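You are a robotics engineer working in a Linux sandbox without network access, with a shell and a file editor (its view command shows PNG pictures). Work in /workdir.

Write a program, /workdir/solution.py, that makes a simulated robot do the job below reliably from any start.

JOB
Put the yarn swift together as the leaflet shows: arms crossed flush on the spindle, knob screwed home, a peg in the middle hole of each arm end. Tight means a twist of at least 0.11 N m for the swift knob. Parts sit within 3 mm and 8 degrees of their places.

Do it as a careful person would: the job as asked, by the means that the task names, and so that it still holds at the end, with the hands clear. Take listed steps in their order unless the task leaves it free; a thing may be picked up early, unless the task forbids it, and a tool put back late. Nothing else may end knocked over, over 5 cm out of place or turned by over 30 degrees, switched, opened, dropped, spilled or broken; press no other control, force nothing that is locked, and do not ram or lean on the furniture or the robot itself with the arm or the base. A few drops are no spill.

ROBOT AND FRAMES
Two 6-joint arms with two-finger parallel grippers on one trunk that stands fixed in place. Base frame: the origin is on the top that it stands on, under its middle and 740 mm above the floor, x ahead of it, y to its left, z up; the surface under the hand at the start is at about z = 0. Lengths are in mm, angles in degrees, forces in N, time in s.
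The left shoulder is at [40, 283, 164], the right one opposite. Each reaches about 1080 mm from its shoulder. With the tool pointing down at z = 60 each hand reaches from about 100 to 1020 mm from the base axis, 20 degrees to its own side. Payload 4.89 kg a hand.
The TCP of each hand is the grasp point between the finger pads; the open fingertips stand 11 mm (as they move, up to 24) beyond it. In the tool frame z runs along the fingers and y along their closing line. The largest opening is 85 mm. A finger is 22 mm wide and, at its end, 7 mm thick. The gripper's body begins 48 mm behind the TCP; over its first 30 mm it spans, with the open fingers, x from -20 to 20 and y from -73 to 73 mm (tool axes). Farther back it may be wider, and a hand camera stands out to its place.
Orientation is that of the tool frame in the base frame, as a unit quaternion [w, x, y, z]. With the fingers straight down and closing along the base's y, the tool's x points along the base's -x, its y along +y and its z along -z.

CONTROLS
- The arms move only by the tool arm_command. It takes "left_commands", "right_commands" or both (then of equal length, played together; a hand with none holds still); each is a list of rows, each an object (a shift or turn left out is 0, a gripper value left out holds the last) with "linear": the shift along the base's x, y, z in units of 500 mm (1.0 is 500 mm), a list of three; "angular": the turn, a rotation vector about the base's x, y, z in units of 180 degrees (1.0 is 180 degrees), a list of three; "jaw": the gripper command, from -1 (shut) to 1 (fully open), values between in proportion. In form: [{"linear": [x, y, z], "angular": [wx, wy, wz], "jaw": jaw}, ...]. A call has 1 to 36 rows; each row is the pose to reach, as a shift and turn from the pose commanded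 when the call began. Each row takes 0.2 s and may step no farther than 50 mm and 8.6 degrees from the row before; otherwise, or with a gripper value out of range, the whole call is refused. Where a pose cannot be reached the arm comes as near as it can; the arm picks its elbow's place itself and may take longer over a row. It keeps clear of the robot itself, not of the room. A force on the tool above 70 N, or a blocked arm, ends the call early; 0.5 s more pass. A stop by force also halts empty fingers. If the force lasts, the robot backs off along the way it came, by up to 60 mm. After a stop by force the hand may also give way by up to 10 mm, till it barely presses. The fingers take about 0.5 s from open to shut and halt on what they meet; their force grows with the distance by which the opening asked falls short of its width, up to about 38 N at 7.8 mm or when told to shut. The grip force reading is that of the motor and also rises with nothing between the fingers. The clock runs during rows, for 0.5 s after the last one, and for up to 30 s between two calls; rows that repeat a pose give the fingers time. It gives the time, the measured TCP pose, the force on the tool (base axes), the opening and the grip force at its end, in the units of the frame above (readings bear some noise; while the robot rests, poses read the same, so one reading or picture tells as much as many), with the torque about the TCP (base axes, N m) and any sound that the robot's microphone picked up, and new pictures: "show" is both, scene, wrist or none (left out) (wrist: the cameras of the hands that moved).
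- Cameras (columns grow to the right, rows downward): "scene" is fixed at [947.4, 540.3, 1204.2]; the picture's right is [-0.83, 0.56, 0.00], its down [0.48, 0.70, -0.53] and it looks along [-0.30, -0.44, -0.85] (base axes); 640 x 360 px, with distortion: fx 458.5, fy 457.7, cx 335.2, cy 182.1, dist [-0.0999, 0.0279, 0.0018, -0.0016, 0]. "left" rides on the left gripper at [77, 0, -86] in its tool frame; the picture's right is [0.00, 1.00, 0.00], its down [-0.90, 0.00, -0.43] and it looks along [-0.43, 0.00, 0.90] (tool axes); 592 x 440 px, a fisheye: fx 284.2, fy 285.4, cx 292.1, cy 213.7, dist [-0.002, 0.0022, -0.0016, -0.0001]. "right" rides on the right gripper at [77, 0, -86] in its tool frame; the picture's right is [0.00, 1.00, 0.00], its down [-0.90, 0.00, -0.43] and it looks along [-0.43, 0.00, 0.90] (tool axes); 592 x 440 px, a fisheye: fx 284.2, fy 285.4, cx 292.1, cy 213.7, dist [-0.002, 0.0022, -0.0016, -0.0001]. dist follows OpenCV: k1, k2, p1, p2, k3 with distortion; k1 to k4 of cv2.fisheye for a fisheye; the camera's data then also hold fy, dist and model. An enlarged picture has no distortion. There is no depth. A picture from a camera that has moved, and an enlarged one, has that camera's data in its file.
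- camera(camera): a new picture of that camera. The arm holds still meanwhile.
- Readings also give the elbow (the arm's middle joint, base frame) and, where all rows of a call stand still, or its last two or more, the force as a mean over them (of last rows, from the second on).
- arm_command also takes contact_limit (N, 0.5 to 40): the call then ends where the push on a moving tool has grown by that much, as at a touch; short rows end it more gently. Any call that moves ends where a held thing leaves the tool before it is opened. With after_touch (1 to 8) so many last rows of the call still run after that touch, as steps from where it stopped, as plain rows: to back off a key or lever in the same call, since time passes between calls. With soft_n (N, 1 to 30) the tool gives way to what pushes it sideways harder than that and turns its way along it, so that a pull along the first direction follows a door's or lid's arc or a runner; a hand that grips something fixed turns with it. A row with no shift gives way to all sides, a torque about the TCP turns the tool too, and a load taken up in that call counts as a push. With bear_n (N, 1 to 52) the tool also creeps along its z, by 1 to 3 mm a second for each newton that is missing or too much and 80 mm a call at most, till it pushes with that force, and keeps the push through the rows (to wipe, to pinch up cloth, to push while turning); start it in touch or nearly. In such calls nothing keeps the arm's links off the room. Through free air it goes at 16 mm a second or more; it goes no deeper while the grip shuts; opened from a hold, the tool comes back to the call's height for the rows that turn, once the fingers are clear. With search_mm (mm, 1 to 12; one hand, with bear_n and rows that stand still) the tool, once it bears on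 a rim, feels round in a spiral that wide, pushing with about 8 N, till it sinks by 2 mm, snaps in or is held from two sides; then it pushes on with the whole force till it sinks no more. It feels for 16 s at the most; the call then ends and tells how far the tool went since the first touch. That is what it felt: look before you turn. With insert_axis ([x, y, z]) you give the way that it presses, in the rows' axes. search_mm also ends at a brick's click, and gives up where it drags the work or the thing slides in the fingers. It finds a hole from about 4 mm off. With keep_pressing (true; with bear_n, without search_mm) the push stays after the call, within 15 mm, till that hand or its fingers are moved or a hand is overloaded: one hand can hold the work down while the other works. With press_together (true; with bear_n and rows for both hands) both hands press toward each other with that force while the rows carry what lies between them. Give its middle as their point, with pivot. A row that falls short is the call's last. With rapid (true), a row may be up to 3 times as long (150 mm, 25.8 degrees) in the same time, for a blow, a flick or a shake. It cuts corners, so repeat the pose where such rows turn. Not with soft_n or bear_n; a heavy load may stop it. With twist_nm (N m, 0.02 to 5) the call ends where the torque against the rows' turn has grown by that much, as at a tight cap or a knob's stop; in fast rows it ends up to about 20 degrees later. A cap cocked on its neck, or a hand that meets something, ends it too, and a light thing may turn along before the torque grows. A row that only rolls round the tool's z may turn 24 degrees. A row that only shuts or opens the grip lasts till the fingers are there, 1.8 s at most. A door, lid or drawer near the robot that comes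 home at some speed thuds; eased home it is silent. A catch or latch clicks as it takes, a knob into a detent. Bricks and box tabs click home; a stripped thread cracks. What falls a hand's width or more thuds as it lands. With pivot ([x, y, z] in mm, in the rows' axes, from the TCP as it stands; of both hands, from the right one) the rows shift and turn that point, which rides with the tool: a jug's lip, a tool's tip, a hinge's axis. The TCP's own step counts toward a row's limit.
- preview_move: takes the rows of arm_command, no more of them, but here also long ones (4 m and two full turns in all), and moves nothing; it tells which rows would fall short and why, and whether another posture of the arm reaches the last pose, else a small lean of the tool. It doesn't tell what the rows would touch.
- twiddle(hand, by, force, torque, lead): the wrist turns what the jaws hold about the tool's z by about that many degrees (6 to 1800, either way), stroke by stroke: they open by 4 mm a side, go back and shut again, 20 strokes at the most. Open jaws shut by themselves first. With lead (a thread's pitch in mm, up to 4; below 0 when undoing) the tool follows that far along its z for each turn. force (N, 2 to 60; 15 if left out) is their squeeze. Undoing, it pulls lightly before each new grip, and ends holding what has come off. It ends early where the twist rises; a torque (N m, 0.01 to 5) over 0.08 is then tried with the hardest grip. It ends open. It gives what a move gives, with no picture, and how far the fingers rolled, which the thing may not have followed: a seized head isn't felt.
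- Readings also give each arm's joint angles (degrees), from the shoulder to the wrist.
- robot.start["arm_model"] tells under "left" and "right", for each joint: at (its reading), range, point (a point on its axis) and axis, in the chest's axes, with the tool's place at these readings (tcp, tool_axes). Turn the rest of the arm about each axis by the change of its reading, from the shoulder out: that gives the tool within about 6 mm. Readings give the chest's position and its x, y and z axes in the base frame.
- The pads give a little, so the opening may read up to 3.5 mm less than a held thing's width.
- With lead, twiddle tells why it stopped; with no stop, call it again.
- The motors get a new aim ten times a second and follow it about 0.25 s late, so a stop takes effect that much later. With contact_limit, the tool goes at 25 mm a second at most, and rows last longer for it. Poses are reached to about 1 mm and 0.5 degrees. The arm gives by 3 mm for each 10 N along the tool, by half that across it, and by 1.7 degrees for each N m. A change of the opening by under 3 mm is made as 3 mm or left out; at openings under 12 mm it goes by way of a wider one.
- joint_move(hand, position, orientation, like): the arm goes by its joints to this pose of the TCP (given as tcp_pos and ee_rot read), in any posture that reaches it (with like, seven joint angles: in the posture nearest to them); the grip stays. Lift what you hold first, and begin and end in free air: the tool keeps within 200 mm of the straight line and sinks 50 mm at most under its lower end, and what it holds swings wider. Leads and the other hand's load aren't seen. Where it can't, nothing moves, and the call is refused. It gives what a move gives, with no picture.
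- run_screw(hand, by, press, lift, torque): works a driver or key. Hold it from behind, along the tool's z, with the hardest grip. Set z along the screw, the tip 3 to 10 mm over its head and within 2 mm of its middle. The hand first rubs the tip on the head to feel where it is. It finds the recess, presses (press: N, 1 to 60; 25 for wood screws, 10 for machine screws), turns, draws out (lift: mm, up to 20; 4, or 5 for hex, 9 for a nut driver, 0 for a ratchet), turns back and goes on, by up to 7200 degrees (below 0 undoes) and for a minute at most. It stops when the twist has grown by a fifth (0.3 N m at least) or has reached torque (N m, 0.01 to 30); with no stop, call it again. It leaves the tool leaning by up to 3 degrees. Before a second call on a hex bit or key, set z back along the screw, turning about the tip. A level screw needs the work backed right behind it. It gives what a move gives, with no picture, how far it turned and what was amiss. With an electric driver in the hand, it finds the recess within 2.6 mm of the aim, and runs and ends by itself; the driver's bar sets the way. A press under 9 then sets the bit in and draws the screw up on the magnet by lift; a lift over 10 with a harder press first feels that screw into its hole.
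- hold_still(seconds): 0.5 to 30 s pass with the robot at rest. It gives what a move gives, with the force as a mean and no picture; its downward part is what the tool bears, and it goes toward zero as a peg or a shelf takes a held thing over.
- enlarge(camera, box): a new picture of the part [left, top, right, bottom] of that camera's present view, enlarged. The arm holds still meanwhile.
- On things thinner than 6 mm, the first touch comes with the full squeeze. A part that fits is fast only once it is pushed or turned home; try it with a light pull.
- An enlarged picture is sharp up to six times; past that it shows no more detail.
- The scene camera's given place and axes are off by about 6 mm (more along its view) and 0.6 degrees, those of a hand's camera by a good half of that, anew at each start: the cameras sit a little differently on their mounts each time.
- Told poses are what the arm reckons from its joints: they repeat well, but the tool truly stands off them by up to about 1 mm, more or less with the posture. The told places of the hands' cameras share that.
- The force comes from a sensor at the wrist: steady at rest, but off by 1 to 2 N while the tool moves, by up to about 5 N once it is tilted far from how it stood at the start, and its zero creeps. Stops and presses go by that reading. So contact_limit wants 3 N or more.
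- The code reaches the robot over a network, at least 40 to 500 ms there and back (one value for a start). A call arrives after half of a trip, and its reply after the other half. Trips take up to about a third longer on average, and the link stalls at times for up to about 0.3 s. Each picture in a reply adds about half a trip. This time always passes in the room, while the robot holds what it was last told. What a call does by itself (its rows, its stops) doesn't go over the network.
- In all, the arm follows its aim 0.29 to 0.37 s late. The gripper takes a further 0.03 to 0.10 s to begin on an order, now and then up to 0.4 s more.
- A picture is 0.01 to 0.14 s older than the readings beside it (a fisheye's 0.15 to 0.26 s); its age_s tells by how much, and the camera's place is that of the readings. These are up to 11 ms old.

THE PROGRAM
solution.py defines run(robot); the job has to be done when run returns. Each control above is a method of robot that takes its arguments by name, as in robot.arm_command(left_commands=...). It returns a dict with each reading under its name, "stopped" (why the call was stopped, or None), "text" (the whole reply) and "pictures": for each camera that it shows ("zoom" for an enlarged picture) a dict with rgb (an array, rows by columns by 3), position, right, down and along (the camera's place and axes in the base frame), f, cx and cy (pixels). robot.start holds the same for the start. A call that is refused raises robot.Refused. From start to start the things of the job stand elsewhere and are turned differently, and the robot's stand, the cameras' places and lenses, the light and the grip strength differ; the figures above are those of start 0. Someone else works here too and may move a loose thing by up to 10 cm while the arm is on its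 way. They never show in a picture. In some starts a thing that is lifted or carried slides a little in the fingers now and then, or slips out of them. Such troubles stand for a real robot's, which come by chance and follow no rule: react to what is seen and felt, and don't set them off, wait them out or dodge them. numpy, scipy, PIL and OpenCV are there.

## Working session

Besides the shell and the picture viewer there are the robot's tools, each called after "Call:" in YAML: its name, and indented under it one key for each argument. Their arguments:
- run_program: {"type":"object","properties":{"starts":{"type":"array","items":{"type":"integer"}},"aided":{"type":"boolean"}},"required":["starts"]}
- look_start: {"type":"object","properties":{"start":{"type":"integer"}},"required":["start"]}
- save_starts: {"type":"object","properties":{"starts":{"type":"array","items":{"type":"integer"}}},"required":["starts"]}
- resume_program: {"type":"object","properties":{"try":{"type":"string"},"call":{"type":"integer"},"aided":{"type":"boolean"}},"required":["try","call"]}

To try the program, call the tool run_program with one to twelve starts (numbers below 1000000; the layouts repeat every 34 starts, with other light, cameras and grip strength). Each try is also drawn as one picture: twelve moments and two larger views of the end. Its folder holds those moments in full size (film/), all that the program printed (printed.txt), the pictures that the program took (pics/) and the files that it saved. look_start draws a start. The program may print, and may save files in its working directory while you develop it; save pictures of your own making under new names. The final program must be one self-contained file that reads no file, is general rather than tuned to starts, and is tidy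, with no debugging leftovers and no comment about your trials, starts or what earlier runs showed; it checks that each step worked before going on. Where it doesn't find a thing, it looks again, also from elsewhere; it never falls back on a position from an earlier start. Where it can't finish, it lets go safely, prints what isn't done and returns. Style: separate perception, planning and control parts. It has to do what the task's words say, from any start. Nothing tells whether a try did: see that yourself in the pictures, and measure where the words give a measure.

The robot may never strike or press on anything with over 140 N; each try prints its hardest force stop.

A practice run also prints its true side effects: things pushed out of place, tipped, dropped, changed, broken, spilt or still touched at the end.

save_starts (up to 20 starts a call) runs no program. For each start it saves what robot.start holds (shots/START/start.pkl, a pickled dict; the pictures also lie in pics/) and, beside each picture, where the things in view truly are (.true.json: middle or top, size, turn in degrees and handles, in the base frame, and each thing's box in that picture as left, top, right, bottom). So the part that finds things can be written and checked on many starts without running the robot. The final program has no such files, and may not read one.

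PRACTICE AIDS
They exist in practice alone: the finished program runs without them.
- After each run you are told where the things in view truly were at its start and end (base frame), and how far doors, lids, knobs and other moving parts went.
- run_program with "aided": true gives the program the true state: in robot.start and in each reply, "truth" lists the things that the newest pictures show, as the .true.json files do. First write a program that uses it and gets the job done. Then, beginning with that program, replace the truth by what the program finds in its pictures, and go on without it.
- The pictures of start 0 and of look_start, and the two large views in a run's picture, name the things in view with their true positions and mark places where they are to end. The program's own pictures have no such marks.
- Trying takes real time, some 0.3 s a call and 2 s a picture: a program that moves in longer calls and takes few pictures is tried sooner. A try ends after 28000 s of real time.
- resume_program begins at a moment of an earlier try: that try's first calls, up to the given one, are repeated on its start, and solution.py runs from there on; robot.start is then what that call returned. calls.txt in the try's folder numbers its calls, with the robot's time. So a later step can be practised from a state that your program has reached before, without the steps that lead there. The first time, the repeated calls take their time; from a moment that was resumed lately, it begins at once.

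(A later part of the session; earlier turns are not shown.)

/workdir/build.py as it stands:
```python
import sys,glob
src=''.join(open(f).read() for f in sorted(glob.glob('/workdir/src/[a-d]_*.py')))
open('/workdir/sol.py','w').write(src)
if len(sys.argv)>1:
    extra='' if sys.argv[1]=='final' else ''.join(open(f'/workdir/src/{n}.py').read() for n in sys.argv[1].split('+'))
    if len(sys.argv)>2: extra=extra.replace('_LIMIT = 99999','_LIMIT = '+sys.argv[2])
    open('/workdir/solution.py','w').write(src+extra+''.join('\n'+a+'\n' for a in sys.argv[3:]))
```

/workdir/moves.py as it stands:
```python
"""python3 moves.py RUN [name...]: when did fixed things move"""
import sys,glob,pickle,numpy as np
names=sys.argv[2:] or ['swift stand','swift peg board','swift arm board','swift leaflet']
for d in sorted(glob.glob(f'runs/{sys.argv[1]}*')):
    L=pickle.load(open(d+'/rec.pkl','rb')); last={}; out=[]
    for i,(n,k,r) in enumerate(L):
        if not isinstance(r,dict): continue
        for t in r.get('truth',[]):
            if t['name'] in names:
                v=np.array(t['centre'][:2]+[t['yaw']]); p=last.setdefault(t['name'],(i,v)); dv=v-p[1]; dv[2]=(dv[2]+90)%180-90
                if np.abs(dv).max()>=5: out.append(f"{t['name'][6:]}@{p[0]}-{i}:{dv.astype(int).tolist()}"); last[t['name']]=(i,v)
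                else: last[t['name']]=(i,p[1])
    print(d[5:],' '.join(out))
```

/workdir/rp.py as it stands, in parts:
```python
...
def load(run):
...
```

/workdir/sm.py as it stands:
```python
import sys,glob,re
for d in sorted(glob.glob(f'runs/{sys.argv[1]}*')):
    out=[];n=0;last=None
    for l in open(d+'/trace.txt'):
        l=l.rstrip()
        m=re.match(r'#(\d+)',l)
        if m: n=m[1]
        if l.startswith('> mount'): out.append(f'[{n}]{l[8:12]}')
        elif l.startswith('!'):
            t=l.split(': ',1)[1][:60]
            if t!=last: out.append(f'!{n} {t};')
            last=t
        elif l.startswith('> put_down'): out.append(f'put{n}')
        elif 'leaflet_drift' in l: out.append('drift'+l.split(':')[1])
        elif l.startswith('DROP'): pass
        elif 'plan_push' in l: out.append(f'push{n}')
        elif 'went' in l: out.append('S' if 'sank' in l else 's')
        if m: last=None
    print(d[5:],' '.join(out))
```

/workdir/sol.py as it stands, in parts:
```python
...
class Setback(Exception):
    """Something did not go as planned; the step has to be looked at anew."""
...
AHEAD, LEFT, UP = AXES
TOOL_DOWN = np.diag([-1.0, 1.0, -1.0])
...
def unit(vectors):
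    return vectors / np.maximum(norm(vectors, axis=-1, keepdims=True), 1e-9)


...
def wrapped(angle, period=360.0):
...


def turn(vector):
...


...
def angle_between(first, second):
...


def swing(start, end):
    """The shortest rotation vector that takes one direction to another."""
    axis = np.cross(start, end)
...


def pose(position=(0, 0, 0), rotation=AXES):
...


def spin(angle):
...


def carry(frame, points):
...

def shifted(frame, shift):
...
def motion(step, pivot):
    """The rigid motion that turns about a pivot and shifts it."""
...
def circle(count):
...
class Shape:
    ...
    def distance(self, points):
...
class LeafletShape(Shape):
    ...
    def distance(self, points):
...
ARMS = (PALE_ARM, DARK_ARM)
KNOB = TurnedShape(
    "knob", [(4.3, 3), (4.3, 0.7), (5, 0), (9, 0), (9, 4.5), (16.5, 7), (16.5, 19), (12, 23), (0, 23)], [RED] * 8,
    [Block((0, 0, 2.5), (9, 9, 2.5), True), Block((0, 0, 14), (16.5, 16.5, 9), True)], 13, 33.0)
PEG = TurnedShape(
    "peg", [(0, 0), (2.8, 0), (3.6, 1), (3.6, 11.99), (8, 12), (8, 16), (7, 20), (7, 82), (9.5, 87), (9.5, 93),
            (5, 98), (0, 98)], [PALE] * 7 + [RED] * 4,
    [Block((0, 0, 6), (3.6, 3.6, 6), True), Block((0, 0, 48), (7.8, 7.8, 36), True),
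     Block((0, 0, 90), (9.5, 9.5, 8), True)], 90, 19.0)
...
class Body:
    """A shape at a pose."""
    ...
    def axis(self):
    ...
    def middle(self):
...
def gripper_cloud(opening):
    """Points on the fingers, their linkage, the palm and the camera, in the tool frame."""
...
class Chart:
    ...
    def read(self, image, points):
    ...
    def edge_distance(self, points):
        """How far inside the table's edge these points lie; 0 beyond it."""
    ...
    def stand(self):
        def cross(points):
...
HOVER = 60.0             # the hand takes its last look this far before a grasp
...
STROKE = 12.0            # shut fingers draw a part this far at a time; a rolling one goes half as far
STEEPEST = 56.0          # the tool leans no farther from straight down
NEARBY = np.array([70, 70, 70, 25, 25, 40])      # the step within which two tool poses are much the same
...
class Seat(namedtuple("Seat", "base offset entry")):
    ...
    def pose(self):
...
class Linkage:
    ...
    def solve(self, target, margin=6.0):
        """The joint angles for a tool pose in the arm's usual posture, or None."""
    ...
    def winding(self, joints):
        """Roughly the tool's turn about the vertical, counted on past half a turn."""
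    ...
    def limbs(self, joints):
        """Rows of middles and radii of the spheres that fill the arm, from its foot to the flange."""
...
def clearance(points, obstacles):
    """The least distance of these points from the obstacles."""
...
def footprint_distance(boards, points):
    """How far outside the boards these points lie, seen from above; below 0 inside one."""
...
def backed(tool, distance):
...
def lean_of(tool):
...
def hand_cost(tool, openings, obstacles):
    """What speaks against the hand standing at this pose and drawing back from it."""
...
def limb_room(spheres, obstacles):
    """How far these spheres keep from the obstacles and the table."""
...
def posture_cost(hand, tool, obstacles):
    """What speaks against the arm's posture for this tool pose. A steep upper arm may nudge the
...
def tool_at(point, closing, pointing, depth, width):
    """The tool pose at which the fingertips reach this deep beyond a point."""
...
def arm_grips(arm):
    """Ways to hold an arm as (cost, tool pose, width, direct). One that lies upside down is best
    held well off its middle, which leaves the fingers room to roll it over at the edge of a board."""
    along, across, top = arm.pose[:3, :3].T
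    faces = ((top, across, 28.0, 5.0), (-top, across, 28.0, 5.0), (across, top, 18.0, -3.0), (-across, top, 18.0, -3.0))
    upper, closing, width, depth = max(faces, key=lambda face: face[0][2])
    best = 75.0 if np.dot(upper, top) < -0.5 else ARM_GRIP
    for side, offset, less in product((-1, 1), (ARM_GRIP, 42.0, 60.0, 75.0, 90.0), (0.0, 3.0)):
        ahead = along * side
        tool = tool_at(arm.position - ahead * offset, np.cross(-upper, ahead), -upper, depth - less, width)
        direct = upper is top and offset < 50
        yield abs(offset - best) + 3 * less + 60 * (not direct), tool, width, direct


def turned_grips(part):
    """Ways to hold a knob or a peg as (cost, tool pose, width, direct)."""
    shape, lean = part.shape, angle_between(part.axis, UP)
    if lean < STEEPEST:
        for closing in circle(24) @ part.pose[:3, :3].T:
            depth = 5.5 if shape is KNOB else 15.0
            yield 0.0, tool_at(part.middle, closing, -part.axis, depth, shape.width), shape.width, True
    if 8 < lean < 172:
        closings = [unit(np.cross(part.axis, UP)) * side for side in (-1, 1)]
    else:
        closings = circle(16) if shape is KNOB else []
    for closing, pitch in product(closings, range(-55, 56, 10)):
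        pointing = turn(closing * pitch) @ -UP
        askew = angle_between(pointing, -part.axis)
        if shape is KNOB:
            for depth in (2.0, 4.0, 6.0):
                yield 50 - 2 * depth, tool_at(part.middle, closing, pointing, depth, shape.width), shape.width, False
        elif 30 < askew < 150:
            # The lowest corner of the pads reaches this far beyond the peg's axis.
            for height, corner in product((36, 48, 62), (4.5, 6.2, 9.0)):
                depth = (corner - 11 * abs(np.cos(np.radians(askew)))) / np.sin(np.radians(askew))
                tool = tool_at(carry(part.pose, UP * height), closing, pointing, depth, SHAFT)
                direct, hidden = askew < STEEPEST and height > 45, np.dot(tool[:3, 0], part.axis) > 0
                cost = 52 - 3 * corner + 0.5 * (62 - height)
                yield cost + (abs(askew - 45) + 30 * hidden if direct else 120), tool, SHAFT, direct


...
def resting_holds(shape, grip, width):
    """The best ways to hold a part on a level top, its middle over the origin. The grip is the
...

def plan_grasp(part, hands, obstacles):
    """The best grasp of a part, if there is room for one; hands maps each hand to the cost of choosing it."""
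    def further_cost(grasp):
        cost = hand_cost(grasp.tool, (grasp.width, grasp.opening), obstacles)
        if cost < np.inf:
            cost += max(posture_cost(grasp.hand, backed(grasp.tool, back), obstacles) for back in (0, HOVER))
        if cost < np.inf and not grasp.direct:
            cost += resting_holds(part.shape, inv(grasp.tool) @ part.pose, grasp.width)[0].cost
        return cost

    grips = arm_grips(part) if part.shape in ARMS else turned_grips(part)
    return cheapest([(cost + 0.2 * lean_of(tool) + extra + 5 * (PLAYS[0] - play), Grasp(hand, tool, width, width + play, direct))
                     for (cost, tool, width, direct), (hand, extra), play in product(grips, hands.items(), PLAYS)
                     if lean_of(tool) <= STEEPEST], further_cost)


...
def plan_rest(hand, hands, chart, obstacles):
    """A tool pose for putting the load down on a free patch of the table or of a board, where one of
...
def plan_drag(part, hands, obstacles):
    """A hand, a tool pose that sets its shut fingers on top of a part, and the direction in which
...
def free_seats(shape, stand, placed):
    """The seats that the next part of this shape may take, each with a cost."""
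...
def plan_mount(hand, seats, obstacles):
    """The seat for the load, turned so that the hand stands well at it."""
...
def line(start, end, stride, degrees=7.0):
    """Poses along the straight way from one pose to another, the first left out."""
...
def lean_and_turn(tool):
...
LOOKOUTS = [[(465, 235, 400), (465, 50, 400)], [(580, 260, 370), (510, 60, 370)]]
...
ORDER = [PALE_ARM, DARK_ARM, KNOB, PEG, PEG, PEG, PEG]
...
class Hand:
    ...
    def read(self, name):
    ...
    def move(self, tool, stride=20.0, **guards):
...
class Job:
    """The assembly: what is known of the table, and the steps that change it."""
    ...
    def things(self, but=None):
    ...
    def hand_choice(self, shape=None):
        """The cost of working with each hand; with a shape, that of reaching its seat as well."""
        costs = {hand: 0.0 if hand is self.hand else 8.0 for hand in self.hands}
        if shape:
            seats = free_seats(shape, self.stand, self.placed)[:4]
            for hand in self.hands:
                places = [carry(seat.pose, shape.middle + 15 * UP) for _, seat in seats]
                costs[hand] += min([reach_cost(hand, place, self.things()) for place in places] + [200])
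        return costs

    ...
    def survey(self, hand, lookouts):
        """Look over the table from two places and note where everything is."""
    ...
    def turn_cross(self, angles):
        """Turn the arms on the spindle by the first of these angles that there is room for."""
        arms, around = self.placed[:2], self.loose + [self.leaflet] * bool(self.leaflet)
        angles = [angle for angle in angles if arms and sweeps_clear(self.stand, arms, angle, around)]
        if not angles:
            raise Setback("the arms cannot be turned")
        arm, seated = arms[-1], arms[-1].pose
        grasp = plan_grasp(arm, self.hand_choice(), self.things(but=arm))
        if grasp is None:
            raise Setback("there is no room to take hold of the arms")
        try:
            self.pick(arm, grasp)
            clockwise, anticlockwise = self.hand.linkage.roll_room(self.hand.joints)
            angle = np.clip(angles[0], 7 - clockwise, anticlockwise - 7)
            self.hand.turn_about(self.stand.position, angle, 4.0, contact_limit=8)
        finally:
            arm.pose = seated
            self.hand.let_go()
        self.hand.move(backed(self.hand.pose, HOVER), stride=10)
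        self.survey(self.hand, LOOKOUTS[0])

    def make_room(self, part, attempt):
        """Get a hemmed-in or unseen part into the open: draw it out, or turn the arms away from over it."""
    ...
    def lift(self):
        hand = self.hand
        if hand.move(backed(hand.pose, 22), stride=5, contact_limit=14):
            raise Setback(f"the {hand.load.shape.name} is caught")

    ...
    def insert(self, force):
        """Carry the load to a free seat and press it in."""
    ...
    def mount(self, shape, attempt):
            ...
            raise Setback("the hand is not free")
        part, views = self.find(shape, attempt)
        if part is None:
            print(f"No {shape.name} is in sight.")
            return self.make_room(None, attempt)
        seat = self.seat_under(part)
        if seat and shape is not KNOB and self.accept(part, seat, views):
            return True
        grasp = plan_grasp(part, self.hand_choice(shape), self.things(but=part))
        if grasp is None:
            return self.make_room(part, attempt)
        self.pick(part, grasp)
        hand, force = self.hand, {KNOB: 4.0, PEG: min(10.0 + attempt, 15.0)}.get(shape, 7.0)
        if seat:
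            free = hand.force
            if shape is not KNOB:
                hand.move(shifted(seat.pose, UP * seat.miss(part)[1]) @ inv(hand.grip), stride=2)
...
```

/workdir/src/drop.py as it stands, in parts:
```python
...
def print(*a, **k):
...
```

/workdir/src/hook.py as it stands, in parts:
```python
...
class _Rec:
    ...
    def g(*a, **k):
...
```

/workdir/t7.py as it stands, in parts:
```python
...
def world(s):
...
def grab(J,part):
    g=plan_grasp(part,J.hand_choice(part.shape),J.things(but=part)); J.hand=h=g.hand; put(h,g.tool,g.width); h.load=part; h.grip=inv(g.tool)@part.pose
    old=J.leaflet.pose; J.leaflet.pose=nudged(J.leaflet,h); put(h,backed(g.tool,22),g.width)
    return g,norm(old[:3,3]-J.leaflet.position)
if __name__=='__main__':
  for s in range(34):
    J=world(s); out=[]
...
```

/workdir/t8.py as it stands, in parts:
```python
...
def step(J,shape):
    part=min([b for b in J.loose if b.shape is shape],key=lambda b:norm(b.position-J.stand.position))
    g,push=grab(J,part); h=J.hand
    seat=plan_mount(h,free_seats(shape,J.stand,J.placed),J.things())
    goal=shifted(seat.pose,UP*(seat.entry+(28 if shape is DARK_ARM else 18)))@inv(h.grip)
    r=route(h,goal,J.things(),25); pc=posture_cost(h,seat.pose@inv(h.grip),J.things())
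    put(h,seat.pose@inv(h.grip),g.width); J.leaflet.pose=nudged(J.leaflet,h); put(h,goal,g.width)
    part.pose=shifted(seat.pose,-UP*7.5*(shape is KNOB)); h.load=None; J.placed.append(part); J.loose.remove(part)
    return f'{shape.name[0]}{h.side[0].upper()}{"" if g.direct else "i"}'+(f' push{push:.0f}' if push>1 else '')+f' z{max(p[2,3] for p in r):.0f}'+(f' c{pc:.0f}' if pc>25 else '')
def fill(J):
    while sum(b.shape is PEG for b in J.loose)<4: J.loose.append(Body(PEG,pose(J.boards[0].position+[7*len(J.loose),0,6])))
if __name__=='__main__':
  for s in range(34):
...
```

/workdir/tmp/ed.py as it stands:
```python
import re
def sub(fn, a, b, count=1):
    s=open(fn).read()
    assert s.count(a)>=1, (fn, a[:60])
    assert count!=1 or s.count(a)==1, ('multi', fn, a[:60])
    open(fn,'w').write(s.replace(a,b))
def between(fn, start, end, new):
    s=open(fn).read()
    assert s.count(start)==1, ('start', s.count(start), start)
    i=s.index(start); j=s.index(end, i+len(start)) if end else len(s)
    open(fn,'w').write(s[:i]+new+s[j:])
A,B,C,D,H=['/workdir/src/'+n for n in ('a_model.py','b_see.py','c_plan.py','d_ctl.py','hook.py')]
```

```bash
cd /workdir && cat > tmp/e4.py <<'E'
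from ed import *
between(C,'''        for closing in circle(24) @ part.pose[:3, :3].T:''','''    if 8 < lean < 172:''','''        # A slanted hold on a peg's head brings the wrist nearer to the shoulder for a far seat.
        depth, slants = (5.5, [0]) if shape is KNOB else (15.0, [0, 20, 35])
        for closing, slant in product(circle(24) @ part.pose[:3, :3].T, slants):
            tool = tool_at(part.middle, closing, turn(closing * -slant) @ -part.axis, depth, shape.width)
            yield 1.2 * slant, tool, shape.width, True
''')
sub(C,'yield 50 - 2 * depth,','yield 100 - 2 * depth,')
between(C,'def plan_grasp(','''    grips = arm_grips(part)''','''def plan_grasp(part, hands, seats, obstacles):
    """The best grasp of a part that goes to one of these seats, if there is room for any; hands maps
    each hand to the cost of choosing it."""
    known = {}

    def mounting_cost(hand, grip):
        kind = (hand, *np.round(5 * grip[:3, 2]), round(grip[0, 0]) * (part.shape in ARMS))
        if kind not in known:
            yaws = [0] if part.shape in ARMS else range(0, 360, 45)
            known[kind] = min([cost + posture_cost(hand, seat.pose @ spin(yaw) @ inv(grip), obstacles)
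                               for (cost, seat), yaw in product(seats, yaws)] + [OUT_OF_REACH])
        return known[kind]

    def further_cost(grasp):
        cost, grip = hand_cost(grasp.tool, (grasp.width, grasp.opening), obstacles), inv(grasp.tool) @ part.pose
        if cost < np.inf:
            cost += max(posture_cost(grasp.hand, backed(grasp.tool, back), obstacles) for back in (0, HOVER))
        if cost < np.inf and seats:
            cost += mounting_cost(grasp.hand, grip) if grasp.direct else resting_holds(part.shape, grip, grasp.width)[0].cost
        return cost

''')
sub(C,'STEEPEST = 56.0 ','OUT_OF_REACH = 250.0     # the cost of a part that has to be put down for the other hand\nSTEEPEST = 56.0 ')
sub(C,'''yield abs(offset - best) + 3 * less + 60 * (not direct)''','''yield abs(offset - best) + 3 * less + 100 * (not direct)''')
sub(D,'''self.things()) for place in places] + [200])''','''self.things()) for place in places] + [OUT_OF_REACH])''')
sub(D,'plan_grasp(part, self.hand_choice(shape), self.things(but=part))','plan_grasp(part, self.hand_choice(), free_seats(shape, self.stand, self.placed), self.things(but=part))')
sub(D,'plan_grasp(arm, self.hand_choice(), self.things(but=arm))','plan_grasp(arm, self.hand_choice(), [], self.things(but=arm))')
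sub(D,'''        if hand.move(backed(hand.pose, 22), stride=5, contact_limit=14):''','''        way = hand.load.axis if hand.load.axis[2] > 0.8 else -hand.pose[:3, 2]
        if hand.move(shifted(hand.pose, 22 * way), stride=5, contact_limit=14):''')
E
(cd tmp && python3 e4.py) && sed -i 's/g=plan_grasp(part,J.hand_choice(part.shape),J.things(but=part))/g=plan_grasp(part,J.hand_choice(),free_seats(part.shape,J.stand,J.placed),J.things(but=part))/' t7.py && sed -i 's/{"" if g.direct else "i"}/{"" if g.direct else "i"}{"/%.0f"%lean_of(g.tool) if lean_of(g.tool)>3 else ""}/; s/for s in range(34):/for s in range(int(sys.argv[1]),34,2):/' t8.py && python3 - <<'E'
import sys; sys.path.insert(0,'/workdir')
from dv import *
p=Body(PEG,pose((500,0,6)))
for c,t,w,d in list(turned_grips(p))[:3]: print(c,t[:3,0].round(2),t[:3,2].round(2))
E
(python3 t8.py 0 > tmp/o0.txt & python3 t8.py 1 > tmp/o1.txt; wait; sort -n tmp/o0.txt tmp/o1.txt | sed 's/ z1[0-9][0-9]//g')
```

```text
0|pR|dR|kL|pL|pL|pL|pL
0|pR|dR|kL|pL|pL|pL|pL
1|pR|dR|kR|pR|pR|pR|pR
1|pR|dR|kR|pR|pR|pR|pR
2|pR push17|dR push7|kL|pL|pL|pL|pL
2|pR push17|dR push7|kL|pL|pL|pL|pL
3|pR|dR|kL|pL|pL|pL|pR
3|pR|dR|kL|pL|pL|pL|pR
4|pR|dR|kL|pL|pL|pL|pR
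4|pR|dR|kL|pL|pL|pL|pR
5|pR|dR|kL push21|pL|pL|pL z245|pR
5|pR|dR|kL push21|pL|pL|pL z245|pR
6|pR|dR|kL|pL|pL|pL|pL
6|pR|dR|kL|pL|pL|pL|pL
7|pR|dR|kL|pL|pL|pL|pR z247
7|pR|dR|kL|pL|pL|pL|pR z247
8|pL|dR push4|kL|pL|pL|pL|pL
8|pL|dR push4|kL|pL|pL|pL|pL
9|pR push35|dR push16 z218|kR|pR|pR|pR|pR
9|pR push35|dR push16 z218|kR|pR|pR|pR|pR
10|pR|dR|kL|pL|pL|pL|pL
10|pR|dR|kL|pL|pL|pL|pL
11|pR push10|dR push3|kL|pL|pL|pL|pL
11|pR push10|dR push3|kL|pL|pL|pL|pL
12|pR|dR|kL push7|pL|pL|pL|pL
12|pR|dR|kL push7|pL|pL|pL|pL
13|pR|dR|kL|pL|pL|pL|pR z255
13|pR|dR|kL|pL|pL|pL|pR z255
14|pR|dR|kL|pL|pL|pL|pR
14|pR|dR|kL|pL|pL|pL|pR
15|pR|dR|kL|pL|pL|pL|pL
15|pR|dR|kL|pL|pL|pL|pL
16|pR|dR|kL push17|pL|pL|pL|pR z257
16|pR|dR|kL push17|pL|pL|pL|pR z257
17|pR|dR|kL|pL|pL|pL|pR
17|pR|dR|kL|pL|pL|pL|pR
18|pR|dR|kR|pR|pR|pR|pR
18|pR|dR|kR|pR|pR|pR|pR
19|pR|dR|kL|pL|pL|pL|pL z255
19|pR|dR|kL|pL|pL|pL|pL z255
20|pR|dR|kL push3|pL|pL c25|pL|pL
20|pR|dR|kL push3|pL|pL c25|pL|pL
21|pR|dR|kL|pL|pL|pL|pR z247
21|pR|dR|kL|pL|pL|pL|pR z247
22|pR|dR|kRi|pR|pR|pR|pR
22|pR|dR|kRi|pR|pR|pR|pR
23|pR|dR|kL push43|pL|pL|pL|pL
23|pR|dR|kL push43|pL|pL|pL|pL
24|pR|dR|kLi|pR|pR|pR|pR
24|pR|dR|kLi|pR|pR|pR|pR
25|pR|dR|kL|pL|pL c41|pL|pL
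25|pR|dR|kL|pL|pL c41|pL|pL
26|pR|dR|kL|pL|pL|pL|pL
26|pR|dR|kL|pL|pL|pL|pL
27|pR push20|dR push10|kL|pL|pL|pL|pL
27|pR push20|dR push10|kL|pL|pL|pL|pL
28|pR|dR|kL|pL|pL|pL|pL z255
28|pR|dR|kL|pL|pL|pL|pL z255
29|pR push13|dR push7|kL|pL|pL|pL|pL
29|pR push13|dR push7|kL|pL|pL|pL|pL
30|pR|dR|kRi|pR|pR|pL|pL
30|pR|dR|kRi|pR|pR|pL|pL
31|pR|dR|kL|pL|pL|pL|pL z255
31|pR|dR|kL|pL|pL|pL|pL z255
32|pR|dR|kL|pL|pL|pL|pL
32|pR|dR|kL|pL|pL|pL|pL
33|pR|dR|kL|pL|pL|pL|pR z257
33|pR|dR|kL|pL|pL|pL|pR z257sed: -e expression #1, char 57: unknown option to 's'
```

```bash
cd /workdir && cat > tmp/e5.py <<'E'
from ed import *
between(C,'def route(hand, goal, obstacles, stride):',None,'''def passable(hand, tools, obstacles):
    """Whether the hand, its load and its wrist keep clear of everything at all these poses."""
    cloud = gripper_cloud(round(hand.opening))
    if hand.load:
        cloud = np.vstack([cloud, carry(hand.grip, hand.load.shape.cloud)])
    points = np.vstack([carry(tool, cloud) for tool in tools])
    low = points[points[:, 2] < 300]
    if points[:, 2].min() < 10 or any(clearance(low, [body]) < body.shape.berth for body in obstacles):
        return False
    postures = [joints for joints in map(hand.linkage.solve, tools[::4]) if joints is not None]
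    return all(limb_room(hand.linkage.limbs(joints).wrist, obstacles) > 8 for joints in postures)


def route(hand, goal, obstacles, stride):
    """Poses that lead to the goal: up, over and down, no higher than the obstacles make it needful.
    A load is carried round a tall thing rather than over it, but not out toward the table's edge."""
    start, joints = hand.pose, hand.linkage.solve(goal, margin=1.0)
    if joints is None:
        raise Setback("a pose is out of reach")
    (lean, yaw), (end_lean, end_yaw) = lean_and_turn(start), lean_and_turn(goal)
    about = hand.linkage.winding(joints) - hand.linkage.winding(hand.joints)
    sweep = about + wrapped(end_yaw - yaw - about)
    shift = goal[:3, 3] - start[:3, 3]
    count = int(max(norm(shift) / stride, np.hypot(sweep, norm(end_lean - lean)) / 6.8)) + 1
    shares = np.linspace(0, 1, 2 * count + 1)
    straight = np.array([pose(start[:3, 3] + shift * f, turn(lean + (end_lean - lean) * f) @ turn(UP * (yaw + sweep * f)) @ TOOL_DOWN)
                         for f in shares])
    bulges = [np.outer(np.sin(np.pi * shares), np.cross(UP, shift)) * size for size in (0, -0.15, 0.15, -0.3, 0.3)]
    bulges = [bulge for bulge in bulges[:5 if hand.load else 1]
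              if (straight[:, 0, 3] + bulge[:, 0]).max() < straight[:, 0, 3].max() + 15]
    levels = np.arange(min(straight[:, 2, 3].min(), 320), 330, 10)
    for level, bulge in sorted(product(levels, bulges), key=lambda way: way[0] + 0.4 * np.abs(way[1]).max()):
        over = straight.copy()
        over[:, :3, 3] += bulge
        over[:, 2, 3] = np.maximum(over[:, 2, 3], level)
        if passable(hand, over, obstacles):
            break
    rise, sink = line(start, over[0], stride), line(over[-1], goal, stride)
    return rise + rise[-1:] * (len(rise) > 1) + list(over[2::2]) + [over[-1]] * (len(sink) > 1) + sink
''')
E
(cd tmp && python3 e5.py); python3 - <<'E'
s=open('/workdir/t8.py').read()
s=s.replace('''{"" if g.direct else "i"}\'''','''{"" if g.direct else "i"}\'+(f'/{lean_of(g.tool):.0f}' if lean_of(g.tool)>3 else '')''').replace('for s in range(34):','for s in range(int(sys.argv[1]),34,2):')
open('/workdir/t8.py','w').write(s)
import sys; sys.path.insert(0,'/workdir')
from dv import *
p=Body(PEG,pose((500,0,6)))
for c,t,w,d in list(turned_grips(p))[:3]: print(c,t[:3,0].round(2),t[:3,2].round(2))
E
time (python3 t8.py 0 > tmp/o0.txt & python3 t8.py 1 > tmp/o1.txt; wait; sort -n tmp/o0.txt tmp/o1.txt | sed 's/ z1[0-7][0-9]//g')
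```

```text
0.0 [-0.  1.  0.] [ 0.  0. -1.]
24.0 [ 0.    0.94 -0.34] [ 0.   -0.34 -0.94]
42.0 [ 0.    0.82 -0.57] [ 0.   -0.57 -0.82]
0|pR|dR|kL|pL|pL|pL|pL
1|pR|dR|kR|pR|pR|pR|pR
2|pR push17|dR push7|kL|pL|pL|pL|pL
3|pR|dR|kL|pL|pL|pL|pR/20
4|pR|dR|kL|pL|pL|pL|pR z187
5|pR|dR|kL push21|pL|pL|pL/20|pR
6|pR|dR|kL|pL|pL|pL|pL
7|pR|dR|kL|pL|pL|pL|pR
8|pL|dR push4|kL|pL|pL|pL|pL
9|pR push35|dR push16 z218|kR|pR|pR|pR|pR
10|pR|dR|kL|pL|pL z197|pL|pL
11|pR push10|dR push3|kL|pL|pL|pL|pL
12|pR|dR|kL push7|pL z187|pL|pL|pL
13|pR|dR|kL|pL|pL|pL|pR/20
14|pR|dR|kL|pL|pL|pL|pR
15|pR|dR|kL|pL|pL|pL|pL/20
16|pR|dR|kL push17|pL z187|pL|pL|pR
17|pR|dR|kL|pL|pL|pL|pR/20
18|pR|dR|kR|pR z197|pR|pR|pR
19|pR|dR|kL|pL|pL|pL|pL/20
20|pR|dR|kL push3|pL|pL c25|pL|pL
21|pR|dR|kL|pL|pL|pL|pR
22|pR|dR|kRi/25|pR|pR|pR|pR
23|pR|dR|kL push43|pL|pL|pL|pL
24|pR|dR|kLi/45|pR|pR/20|pR/20|pR/35
25|pR|dR|kL|pL|pL z197 c41|pL|pL/20
26|pR|dR|kL|pL z187|pL|pL|pL
27|pR push20|dR push10 z188|kL|pL|pL|pL|pL
28|pR|dR|kL|pL|pL|pL|pL/20
29|pR push13|dR push7|kL|pL|pL|pL|pL
30|pR|dR|kRi/45|pR|pR|pL|pL/20
31|pR|dR|kL|pL|pL|pL|pL/20
32|pR|dR|kL|pL|pL|pL|pL
33|pR|dR|kL|pL|pL|pL|pR
real	1m41.339s
user	2m51.334s
sys	0m2.498s
```

```bash
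cd /workdir && cat > t9.py <<'E'
"""recovery planning on random fallen parts: python3 t9.py seed count"""
from t8 import *
def placed_world(s,n,rng):
    J=world(s); st=J.stand
    for shape in ORDER[:n]:
        part=min([b for b in J.loose if b.shape is shape],key=lambda b:norm(b.position-st.position))
        seats=free_seats(shape,st,J.placed); seat=seats[0][1] if shape is not PEG else seats[rng.integers(len(seats))][1]
        part.pose=shifted(seat.pose,-UP*7.5*(shape is KNOB)); J.placed.append(part); J.loose.remove(part)
    return J
def lay(shape,rng,p,z0):
    yaw=rng.uniform(0,360)
    if shape is PEG: return pose((*p[:2],z0+8.6))@spin(yaw)@pose(rotation=turn(LEFT*89))@pose(-UP*55)
    if shape is KNOB:
        k=rng.integers(3); return pose((*p[:2],z0+(13,10,16.5)[k]))@spin(yaw)@pose(rotation=turn(LEFT*(0,180,90)[k]))@pose(-UP*13)
    k=rng.integers(4); return pose((*p[:2],z0+(9,14)[k%2]))@spin(yaw)@pose(rotation=turn(AHEAD*90*k))
def fallen(J,part,rng):
    src=part.middle; ob=J.things(but=part)
    while True:
        p=src+(J.stand.position-src)*rng.uniform(0,1.3)+rng.normal(0,50,3); p[2]=0
        on=footprint_distance(J.boards,p[None])[0]<-15
        part.pose=lay(part.shape,rng,p,18*on)
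        free=lambda:clearance(part.cloud+0.3*UP,ob)>0 and J.chart.edge_distance(part.middle)>30
        if not free(): continue
        if part.shape is PEG and not on and rng.random()<.6:
            way=unit(np.cross(part.axis,UP))*rng.choice([-1,1]); piv=None
            for i in range(90):
                old=part.pose; part.pose=shifted(old,way*1.5)
                if not free():
                    part.pose=old; c=part.cloud; d=np.min([b.distance(c+way*2+0.3*UP) for b in ob],axis=0); piv=c[d.argmin()]; break
            if piv is not None:
                sg=np.sign(np.cross(carry(part.pose,UP*55)-piv,way)[2]); part.pose=shifted(part.pose,-way*.8)
                for i in range(40):
                    old=part.pose; part.pose=motion(np.r_[0,0,0,0,0,sg*1.5],piv)@old
                    if not free(): part.pose=old; break
        return
def settle(J,part):
    z0=18*(footprint_distance(J.boards,part.middle[None])[0]<0); t=angle_between(part.axis,UP)
    if part.shape in ARMS:
        goal=0 if t<50 else 90 if t<119 else 180; al=part.pose[:3,0]
        R=min((turn(al*a)@part.pose[:3,:3] for a in np.arange(-90,91,1.)),key=lambda R:abs(angle_between(R[:,2],UP)-goal)+.01*norm(R-part.pose[:3,:3]))
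        part.pose=pose(part.position,R)
    else:
        ax=UP if t<22 else -UP if t>150 else unit(part.axis*[1,1,0]); part.pose=motion(np.r_[0,0,0,swing(part.axis,ax)],part.middle)@part.pose
    part.pose=shifted(part.pose,UP*(z0-part.cloud[:,2].min()))
def recover(J,part):
    out=''
    for n in range(8):
        seats=free_seats(part.shape,J.stand,J.placed)
        g=plan_grasp(part,J.hand_choice(),seats,J.things(but=part))
        if g is None:
            d=plan_drag(part,J.hand_choice(),J.things(but=part))
            if d is None: return out+'X'
            out+='d'; part.pose=shifted(part.pose,d[2]*(24 if part.shape is PEG else 45)); continue
        J.hand=h=g.hand; h.load=part; h.grip=inv(g.tool)@part.pose; put(h,backed(g.tool,22),g.width)
        if g.direct:
            try: plan_mount(h,seats,J.things()); return out+'M'
            except Setback: out+='m'
        try: t=plan_rest(h,J.hand_choice(part.shape),J.chart,J.things())
        except Setback: return out+'R'
        put(h,t,g.width); h.load=None; settle(J,part); out+='p'
    return out+'?'
if __name__=='__main__':
    ims=[]
    for k in range(int(sys.argv[1]),int(sys.argv[2])):
        rng=np.random.default_rng(k); s=int(rng.integers(34)); n=int(rng.choice([0,1,2,2,3,4,5,6,6]))
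        J=placed_world(s,n,rng); shape=ORDER[n]
        part=min([b for b in J.loose if b.shape is shape],key=lambda b:norm(b.position-J.stand.position))
        fallen(J,part,rng); t0=time.time(); tilt=angle_between(part.axis,UP); r=recover(J,part)
        print(f'{k}:{shape.name[0]}{n}/{tilt:.0f}:{r}({time.time()-t0:.0f})',end=' ',flush=True)
E
(timeout 560 python3 t9.py 0 60 > tmp/o0.txt 2>&1 & timeout 560 python3 t9.py 60 120 > tmp/o1.txt 2>&1; wait; cat tmp/o0.txt; echo; cat tmp/o1.txt)
```

```text
0:p4/89:pM(5) 1:p3/89:ddM(6) 2:k2/0:M(1) 3:p0/0:M(0) 4:p6/89:dpM(9) 5:p6/89:M(0) 6:p3/89:M(1) 7:p4/89:M(0) 8:k2/180:ppM(15) 9:p6/89:M(0) 10:p6/89:dpM(7) 11:d1/90:pM(4) 12:k2/90:pM(8) 13:p6/89:M(0) 14:p6/89:pM(14) 15:p5/89:dpM(7) 16:p4/89:M(0) 17:p6/89:pM(3) 18:k2/180:ppM(30) 19:k2/90:dpM(4) 20:k2/0:M(1) 21:p6/89:dpM(8) 22:k2/180:ppM(11) 23:p5/89:pM(4) 24:k2/180:ppM(29) 25:d1/90:pM(3) 26:p3/89:dM(3) 27:p5/89:pM(5) 28:p6/89:pM(4) 29:p0/0:M(0) 30:k2/0:M(1) 31:p6/89:pM(4) 32:d1/0:M(0) 33:k2/90:pM(3) 34:p0/90:pM(4) 35:k2/180:ppM(12) 36:d1/90:pM(4) 37:p5/89:M(2) 38:p3/89:M(1) 39:p3/89:M(1) 40:p5/89:dpM(7) 41:p6/89:dM(2) 42:p5/89:M(0) 43:p4/89:pM(7) 44:d1/180:ppM(8) 45:p4/89:pM(6) 46:p6/89:dM(2) 47:p5/89:pM(8) 48:k2/180:ppM(34) 49:k2/180:ppM(29) 50:p6/89:pM(5) 51:p6/89:pM(4) 52:p4/89:M(0) 53:p0/90:pM(3) 54:k2/0:M(1) 55:p6/89:M(0) 56:p5/89:dpM(7) 57:p5/89:pM(7) 58:k2/0:pM(6) 59:p4/89:M(1) 
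60:k2/90:dpM(4) 61:k2/90:pM(3) 62:p4/89:dM(2) 63:p4/89:dpM(8) 64:p6/89:M(0) 65:p0/0:M(0) 66:p6/89:M(0) 67:k2/90:pM(4) 68:p3/89:pM(11) 69:p4/89:pM(5) 70:k2/90:ppM(6) 71:k2/180:ppM(19) 72:p6/89:M(1) 73:p3/89:M(1) 74:p6/89:pM(5) 75:d1/0:M(0) 76:p6/89:M(1) 77:p6/89:pM(12) 78:k2/180:ppM(15) 79:p6/89:dM(3) 80:p5/89:dpM(11) 81:k2/180:ppM(35) 82:p6/89:pM(4) 83:k2/0:M(1) 84:p5/89:dpM(17) 85:p0/90:pM(4) 86:p4/89:M(1) 87:p4/89:M(0) 88:d1/0:M(0) 89:p4/89:pM(4) 90:k2/0:M(1) 91:k2/90:pM(2) 92:p4/89:dM(2) 93:p6/89:M(0) 94:k2/0:M(1) 95:p3/89:pM(7) 96:p5/89:M(1) 97:p5/89:dM(3) 98:p6/89:pM(5) 99:p3/89:dpM(6) 100:p6/89:pM(5) 101:p6/89:pM(8) 102:d1/90:pM(4) 103:k2/0:M(1) 104:p6/89:dpM(9) 105:p4/89:dM(5) 106:p6/89:dM(1) 107:p4/89:dpM(9) 108:p6/89:pM(6) 109:p3/89:pM(6) 110:p6/89:dM(2) 111:d1/0:M(0) 112:d1/90:pM(4) 113:p0/90:pM(11) 114:p5/89:dM(3) 115:p5/89:dpM(7) 116:d1/90:pM(4) 117:p6/89:dpM(7) 118:p6/89:dpM(9) 119:p6/89:pM(5) 
```

```bash
cd /workdir && cat > src/force.py <<'E'

# ---- development: force the skills that make room ----
_NDROP = 1; _DRAGGED = set()
_plan_grasp = plan_grasp
def plan_grasp(part, hands, seats, obstacles):
    job = _sys._getframe(1).f_locals['self']; n = len(job.placed)
    if seats and _DROPS.get(n) and n not in _DRAGGED and part.cloud[:, 2].max() < 45 and n in (1, 2, 3, 5):
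        _DRAGGED.add(n); _TR.append('FORCED'); return None
    return _plan_grasp(part, hands, seats, obstacles)
_mount = Job.mount
def _mounting(self, shape, attempt):
    if len(self.placed) == 6 and 'turn' not in _DRAGGED:
        _DRAGGED.add('turn'); self.survey(self.hand, LOOKOUTS[0]); return self.make_room(None, 0)
    return _mount(self, shape, attempt)
Job.mount = _mounting
E
python3 - <<'E'
s=open('/workdir/sm.py').read()
s=s.replace("        elif 'leaflet_drift'","        elif l.startswith('> drag'): out.append(f'drag{n}')\n        elif l.startswith('> turn_cross'): out.append(f'turn{n}')\n        elif 'leaflet_drift'")
open('/workdir/sm.py','w').write(s)
E
python3 build.py hook+drop+force 1100 && python3 -c "import solution" && python3 -m pyflakes sol.py 2>&1 | head
```

```text
python3.13: No module named pyflakes
```

Call:
run_program:
  starts: [1,13,15,27,3,24,25,22]
  aided: true

```text
start 1: the program ran to its end; ended at 1274 s after 617 calls; force stops 0; side effects: none; picture: runs/022_start1/film.png
truly, at the start (base frame, mm): swift stand middle [536.0, -49.0, 31.0], turned 80.0 degrees; pale arm middle [485.0, -271.0, 24.0], turned -15.0 degrees; dark arm middle [482.0, -396.0, 27.0], turned -180.0 degrees; swift peg middle [404.0, 201.0, 55.0], turned 91.0 degrees; swift peg middle [403.0, 281.0, 55.0], turned 91.0 degrees; swift peg middle [479.0, 202.0, 55.0], turned 91.0 degrees; swift peg middle [478.0, 282.0, 55.0], turned 91.0 degrees; swift knob middle [592.0, 190.0, 30.0], turned -8.0 degrees; swift peg board middle [478.0, 242.0, 9.0], turned 91.0 degrees; swift arm board middle [482.0, -361.0, 9.0], turned 90.0 degrees; swift leaflet middle [217.0, 73.0, 133.0], turned 90.0 degrees
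truly, at the end (base frame, mm): swift stand middle [535.0, -48.0, 31.0], turned 79.0 degrees; pale arm middle [535.0, -48.0, 41.0], turned 169.0 degrees; dark arm middle [535.0, -48.0, 41.0], turned -101.0 degrees; swift peg middle [509.0, -179.0, 87.0], turned 89.0 degrees; swift peg middle [665.0, -74.0, 87.0], turned -178.0 degrees; swift peg middle [560.0, 83.0, 87.0], turned -146.0 degrees; swift peg middle [404.0, -23.0, 87.0], turned 50.0 degrees; swift knob middle [535.0, -48.0, 63.0], turned -96.0 degrees
The swift is put together.
real 1500s cpu 126s calls 618

start 13: the program ran to its end; ended at 1862 s after 792 calls; force stops 0; side effects: none; picture: runs/022_start13/film.png
truly, at the start (base frame, mm): swift stand middle [499.0, -95.0, 31.0], turned -120.0 degrees; pale arm middle [502.0, -323.0, 27.0], turned -12.0 degrees; dark arm middle [511.0, -404.0, 27.0], turned 170.0 degrees; swift peg middle [445.0, 211.0, 55.0], turned 102.0 degrees; swift peg middle [428.0, 290.0, 55.0], turned 102.0 degrees; swift peg middle [518.0, 227.0, 55.0], turned 102.0 degrees; swift peg middle [502.0, 305.0, 55.0], turned 102.0 degrees; swift knob middle [610.0, 326.0, 30.0], turned 14.0 degrees; swift peg board middle [510.0, 266.0, 9.0], turned 102.0 degrees; swift arm board middle [516.0, -369.0, 9.0], turned 80.0 degrees
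truly, at the end (base frame, mm): swift stand middle [497.0, -95.0, 31.0], turned -119.0 degrees; pale arm middle [496.0, -95.0, 41.0], turned 60.0 degrees; dark arm middle [496.0, -95.0, 41.0], turned -28.0 degrees; swift peg middle [614.0, -158.0, 87.0], turned -121.0 degrees; swift peg middle [430.0, -211.0, 87.0], turned -107.0 degrees; swift peg middle [563.0, 21.0, 87.0], turned 149.0 degrees; swift peg middle [378.0, -32.0, 87.0], turned 32.0 degrees; swift knob middle [497.0, -95.0, 63.0], turned 161.0 degrees
No peg is in sight.
The swift is put together.
real 2134s cpu 182s calls 793

start 15: the program ran to its end; ended at 1023 s after 448 calls; force stops 0; side effects: none; picture: runs/022_start15/film.png
truly, at the start (base frame, mm): swift stand middle [506.0, -23.0, 31.0], turned -131.0 degrees; pale arm middle [494.0, -273.0, 27.0], turned -175.0 degrees; dark arm middle [500.0, -343.0, 27.0], turned -175.0 degrees; swift peg middle [433.0, 221.0, 55.0], turned 101.0 degrees; swift peg middle [419.0, 299.0, 55.0], turned 101.0 degrees; swift peg middle [507.0, 234.0, 55.0], turned 101.0 degrees; swift peg middle [492.0, 313.0, 55.0], turned 101.0 degrees; swift knob middle [660.0, 375.0, 12.0], turned -82.0 degrees; swift arm board middle [497.0, -308.0, 9.0], turned 95.0 degrees; swift peg board middle [500.0, 274.0, 9.0], turned 101.0 degrees
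truly, at the end (base frame, mm): swift stand middle [506.0, -23.0, 31.0], turned -131.0 degrees; pale arm middle [477.0, -465.0, 9.0], turned -166.0 degrees; dark arm middle [500.0, -343.0, 27.0], turned -175.0 degrees; swift peg middle [433.0, 221.0, 55.0], turned 101.0 degrees; swift peg middle [419.0, 299.0, 55.0], turned 101.0 degrees; swift peg middle [507.0, 234.0, 55.0], turned 101.0 degrees; swift peg middle [492.0, 313.0, 55.0], turned 101.0 degrees; swift knob middle [660.0, 375.0, 12.0], turned -82.0 degrees
Not done: pale arm, dark arm, knob, peg, peg, peg, peg
real 1286s cpu 254s calls 449

start 27: the program ran to its end; ended at 1432 s after 665 calls; force stops 0; side effects: none; picture: runs/022_start27/film.png
truly, at the start (base frame, mm): swift stand middle [473.0, -66.0, 31.0], turned 21.0 degrees; pale arm middle [492.0, -363.0, 27.0], turned 175.0 degrees; dark arm middle [463.0, -435.0, 27.0], turned -180.0 degrees; swift peg middle [435.0, 145.0, 55.0], turned 101.0 degrees; swift peg middle [420.0, 223.0, 55.0], turned 101.0 degrees; swift peg middle [509.0, 158.0, 55.0], turned 101.0 degrees; swift peg middle [494.0, 237.0, 55.0], turned 101.0 degrees; swift knob middle [607.0, 225.0, 30.0], turned 78.0 degrees; swift peg board middle [501.0, 198.0, 9.0], turned 101.0 degrees; swift arm board middle [489.0, -398.0, 9.0], turned 85.0 degrees; swift leaflet middle [199.0, -94.0, 133.0], turned 88.0 degrees
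truly, at the end (base frame, mm): swift stand middle [474.0, -67.0, 31.0], turned 21.0 degrees; pale arm middle [474.0, -66.0, 41.0], turned -68.0 degrees; dark arm middle [474.0, -67.0, 41.0], turned -158.0 degrees; swift peg middle [524.0, -190.0, 87.0], turned 88.0 degrees; swift peg middle [350.0, -115.0, 88.0], turned -27.0 degrees; swift peg middle [597.0, -15.0, 89.0], turned -145.0 degrees; swift peg middle [423.0, 57.0, 87.0], turned 36.0 degrees; swift knob middle [474.0, -67.0, 63.0], turned -135.0 degrees
The swift is put together.
real 1724s cpu 129s calls 666

start 3: the program ran to its end; ended at 2263 s after 1100 calls; force stops 0; side effects: sw peg1 on the floor; picture: runs/022_start3/film.png
truly, at the start (base frame, mm): swift stand middle [529.0, -106.0, 31.0], turned -133.0 degrees; pale arm middle [493.0, -384.0, 27.0], turned -172.0 degrees; dark arm middle [502.0, -487.0, 27.0], turned -6.0 degrees; swift peg middle [428.0, 176.0, 55.0], turned 75.0 degrees; swift peg middle [448.0, 254.0, 55.0], turned 75.0 degrees; swift peg middle [500.0, 157.0, 55.0], turned 75.0 degrees; swift peg middle [521.0, 235.0, 55.0], turned 75.0 degrees; swift knob middle [635.0, 237.0, 30.0], turned 3.0 degrees; swift peg board middle [510.0, 196.0, 9.0], turned 75.0 degrees; swift arm board middle [498.0, -419.0, 9.0], turned 98.0 degrees; swift leaflet middle [175.0, -20.0, 133.0], turned 87.0 degrees
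truly, at the end (base frame, mm): swift stand middle [528.0, -105.0, 31.0], turned -133.0 degrees; pale arm middle [527.0, -106.0, 41.0], turned 145.0 degrees; dark arm middle [527.0, -106.0, 41.0], turned -123.0 degrees; swift peg middle [418.0, -29.0, 87.0], turned -30.0 degrees; swift peg middle [799.0, -252.0, -731.0], turned -31.0 degrees; swift peg middle [637.0, -182.0, 87.0], turned 65.0 degrees; swift peg middle [601.0, 6.0, 87.0], turned -133.0 degrees; swift knob middle [528.0, -105.0, 63.0], turned -168.0 degrees; swift arm board middle [498.0, -419.0, 9.0], turned 98.0 degrees
No peg is in sight.
No peg is in sight.
No peg is in sight.
No peg is in sight.
No peg is in sight.
No peg is in sight.
No peg is in sight.
No peg is in sight.
No peg is in sight.
No peg is in sight.
No peg is in sight.
No peg is in sight.
No peg is in sight.
limit
real 2592s cpu 308s calls 1101

start 24: the program ran to its end; ended at 1433 s after 658 calls; force stops 0; side effects: none; picture: runs/022_start24/film.png
truly, at the start (base frame, mm): swift stand middle [540.0, 3.0, 31.0], turned 119.0 degrees; pale arm middle [489.0, -257.0, 27.0], turned -174.0 degrees; dark arm middle [497.0, -327.0, 27.0], turned -174.0 degrees; swift peg middle [443.0, 260.0, 55.0], turned 113.0 degrees; swift peg middle [411.0, 333.0, 55.0], turned 113.0 degrees; swift peg middle [512.0, 290.0, 55.0], turned 113.0 degrees; swift peg middle [480.0, 363.0, 55.0], turned 113.0 degrees; swift knob middle [576.0, 423.0, 30.0], turned 80.0 degrees; swift peg board middle [496.0, 326.0, 9.0], turned 113.0 degrees; swift arm board middle [493.0, -292.0, 9.0], turned 96.0 degrees; swift leaflet middle [175.0, 37.0, 133.0], turned 94.0 degrees
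truly, at the end (base frame, mm): swift stand middle [541.0, 1.0, 31.0], turned 119.0 degrees; pale arm middle [541.0, 1.0, 41.0], turned -150.0 degrees; dark arm middle [541.0, 1.0, 41.0], turned 121.0 degrees; swift peg middle [426.0, -65.0, 87.0], turned 169.0 degrees; swift peg middle [657.0, 68.0, 87.0], turned 159.0 degrees; swift peg middle [610.0, -114.0, 87.0], turned 93.0 degrees; swift peg middle [472.0, 116.0, 87.0], turned -177.0 degrees; swift knob middle [541.0, 1.0, 63.0], turned -40.0 degrees
The swift is put together.
real 1647s cpu 123s calls 659

start 25: the program ran to its end; ended at 1809 s after 958 calls; force stops 0; side effects: none; picture: runs/022_start25/film.png
truly, at the start (base frame, mm): swift stand middle [466.0, -62.0, 31.0], turned -1.0 degrees; pale arm middle [476.0, -316.0, 27.0], turned 172.0 degrees; dark arm middle [485.0, -386.0, 27.0], turned 172.0 degrees; swift peg middle [456.0, 217.0, 55.0], turned 91.0 degrees; swift peg middle [454.0, 297.0, 55.0], turned 91.0 degrees; swift peg middle [531.0, 219.0, 55.0], turned 91.0 degrees; swift peg middle [530.0, 299.0, 55.0], turned 91.0 degrees; swift knob middle [594.0, 229.0, 30.0], turned 135.0 degrees; swift peg board middle [530.0, 259.0, 9.0], turned 91.0 degrees; swift arm board middle [490.0, -352.0, 9.0], turned 82.0 degrees
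truly, at the end (base frame, mm): swift stand middle [464.0, -59.0, 31.0], turned -2.0 degrees; pale arm middle [465.0, -59.0, 41.0], turned 177.0 degrees; dark arm middle [465.0, -59.0, 41.0], turned -93.0 degrees; swift peg middle [470.0, 75.0, 87.0], turned -43.0 degrees; swift peg middle [597.0, -66.0, 87.0], turned 126.0 degrees; swift peg middle [458.0, -193.0, 87.0], turned 101.0 degrees; swift peg middle [331.0, -52.0, 87.0], turned -1.0 degrees; swift knob middle [464.0, -59.0, 63.0], turned 129.0 degrees
The swift is put together.
real 2217s cpu 215s calls 959

start 22: the program ran to its end; ended at 2013 s after 932 calls; force stops 0; side effects: sw peg2 on the floor; picture: runs/022_start22/film.png
truly, at the start (base frame, mm): swift stand middle [514.0, -48.0, 31.0], turned -70.0 degrees; pale arm middle [500.0, -339.0, 27.0], turned 164.0 degrees; dark arm middle [481.0, -407.0, 27.0], turned 164.0 degrees; swift peg middle [457.0, 202.0, 55.0], turned 91.0 degrees; swift peg middle [455.0, 282.0, 55.0], turned 91.0 degrees; swift peg middle [532.0, 204.0, 55.0], turned 91.0 degrees; swift peg middle [530.0, 284.0, 55.0], turned 91.0 degrees; swift knob middle [645.0, 233.0, 30.0], turned 64.0 degrees; swift arm board middle [491.0, -373.0, 9.0], turned 74.0 degrees; swift peg board middle [531.0, 244.0, 9.0], turned 91.0 degrees; swift leaflet middle [208.0, 74.0, 133.0], turned 101.0 degrees
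truly, at the end (base frame, mm): swift stand middle [517.0, -50.0, 31.0], turned -73.0 degrees; pale arm middle [517.0, -51.0, 41.0], turned -162.0 degrees; dark arm middle [517.0, -50.0, 41.0], turned 107.0 degrees; swift peg middle [390.0, -92.0, 87.0], turned 39.0 degrees; swift peg middle [644.0, -9.0, 87.0], turned -63.0 degrees; swift peg middle [477.0, 77.0, 87.0], turned 107.0 degrees; swift knob middle [517.0, -50.0, 63.0], turned -145.0 degrees
No peg is in sight.
No peg is in sight.
No peg is in sight.
No peg is in sight.
No peg is in sight.
No peg is in sight.
No peg is in sight.
No peg is in sight.
No peg is in sight.
No peg is in sight.
No peg is in sight.
No peg is in sight.
No peg is in sight.
No peg is in sight.
No peg is in sight.
Not done: peg
real 2288s cpu 307s calls 933 ['70.0] the left upper arm leant on something, up to 5 N chest', '70.0] the left upper arm leant on something, up to 7 N chest']
```

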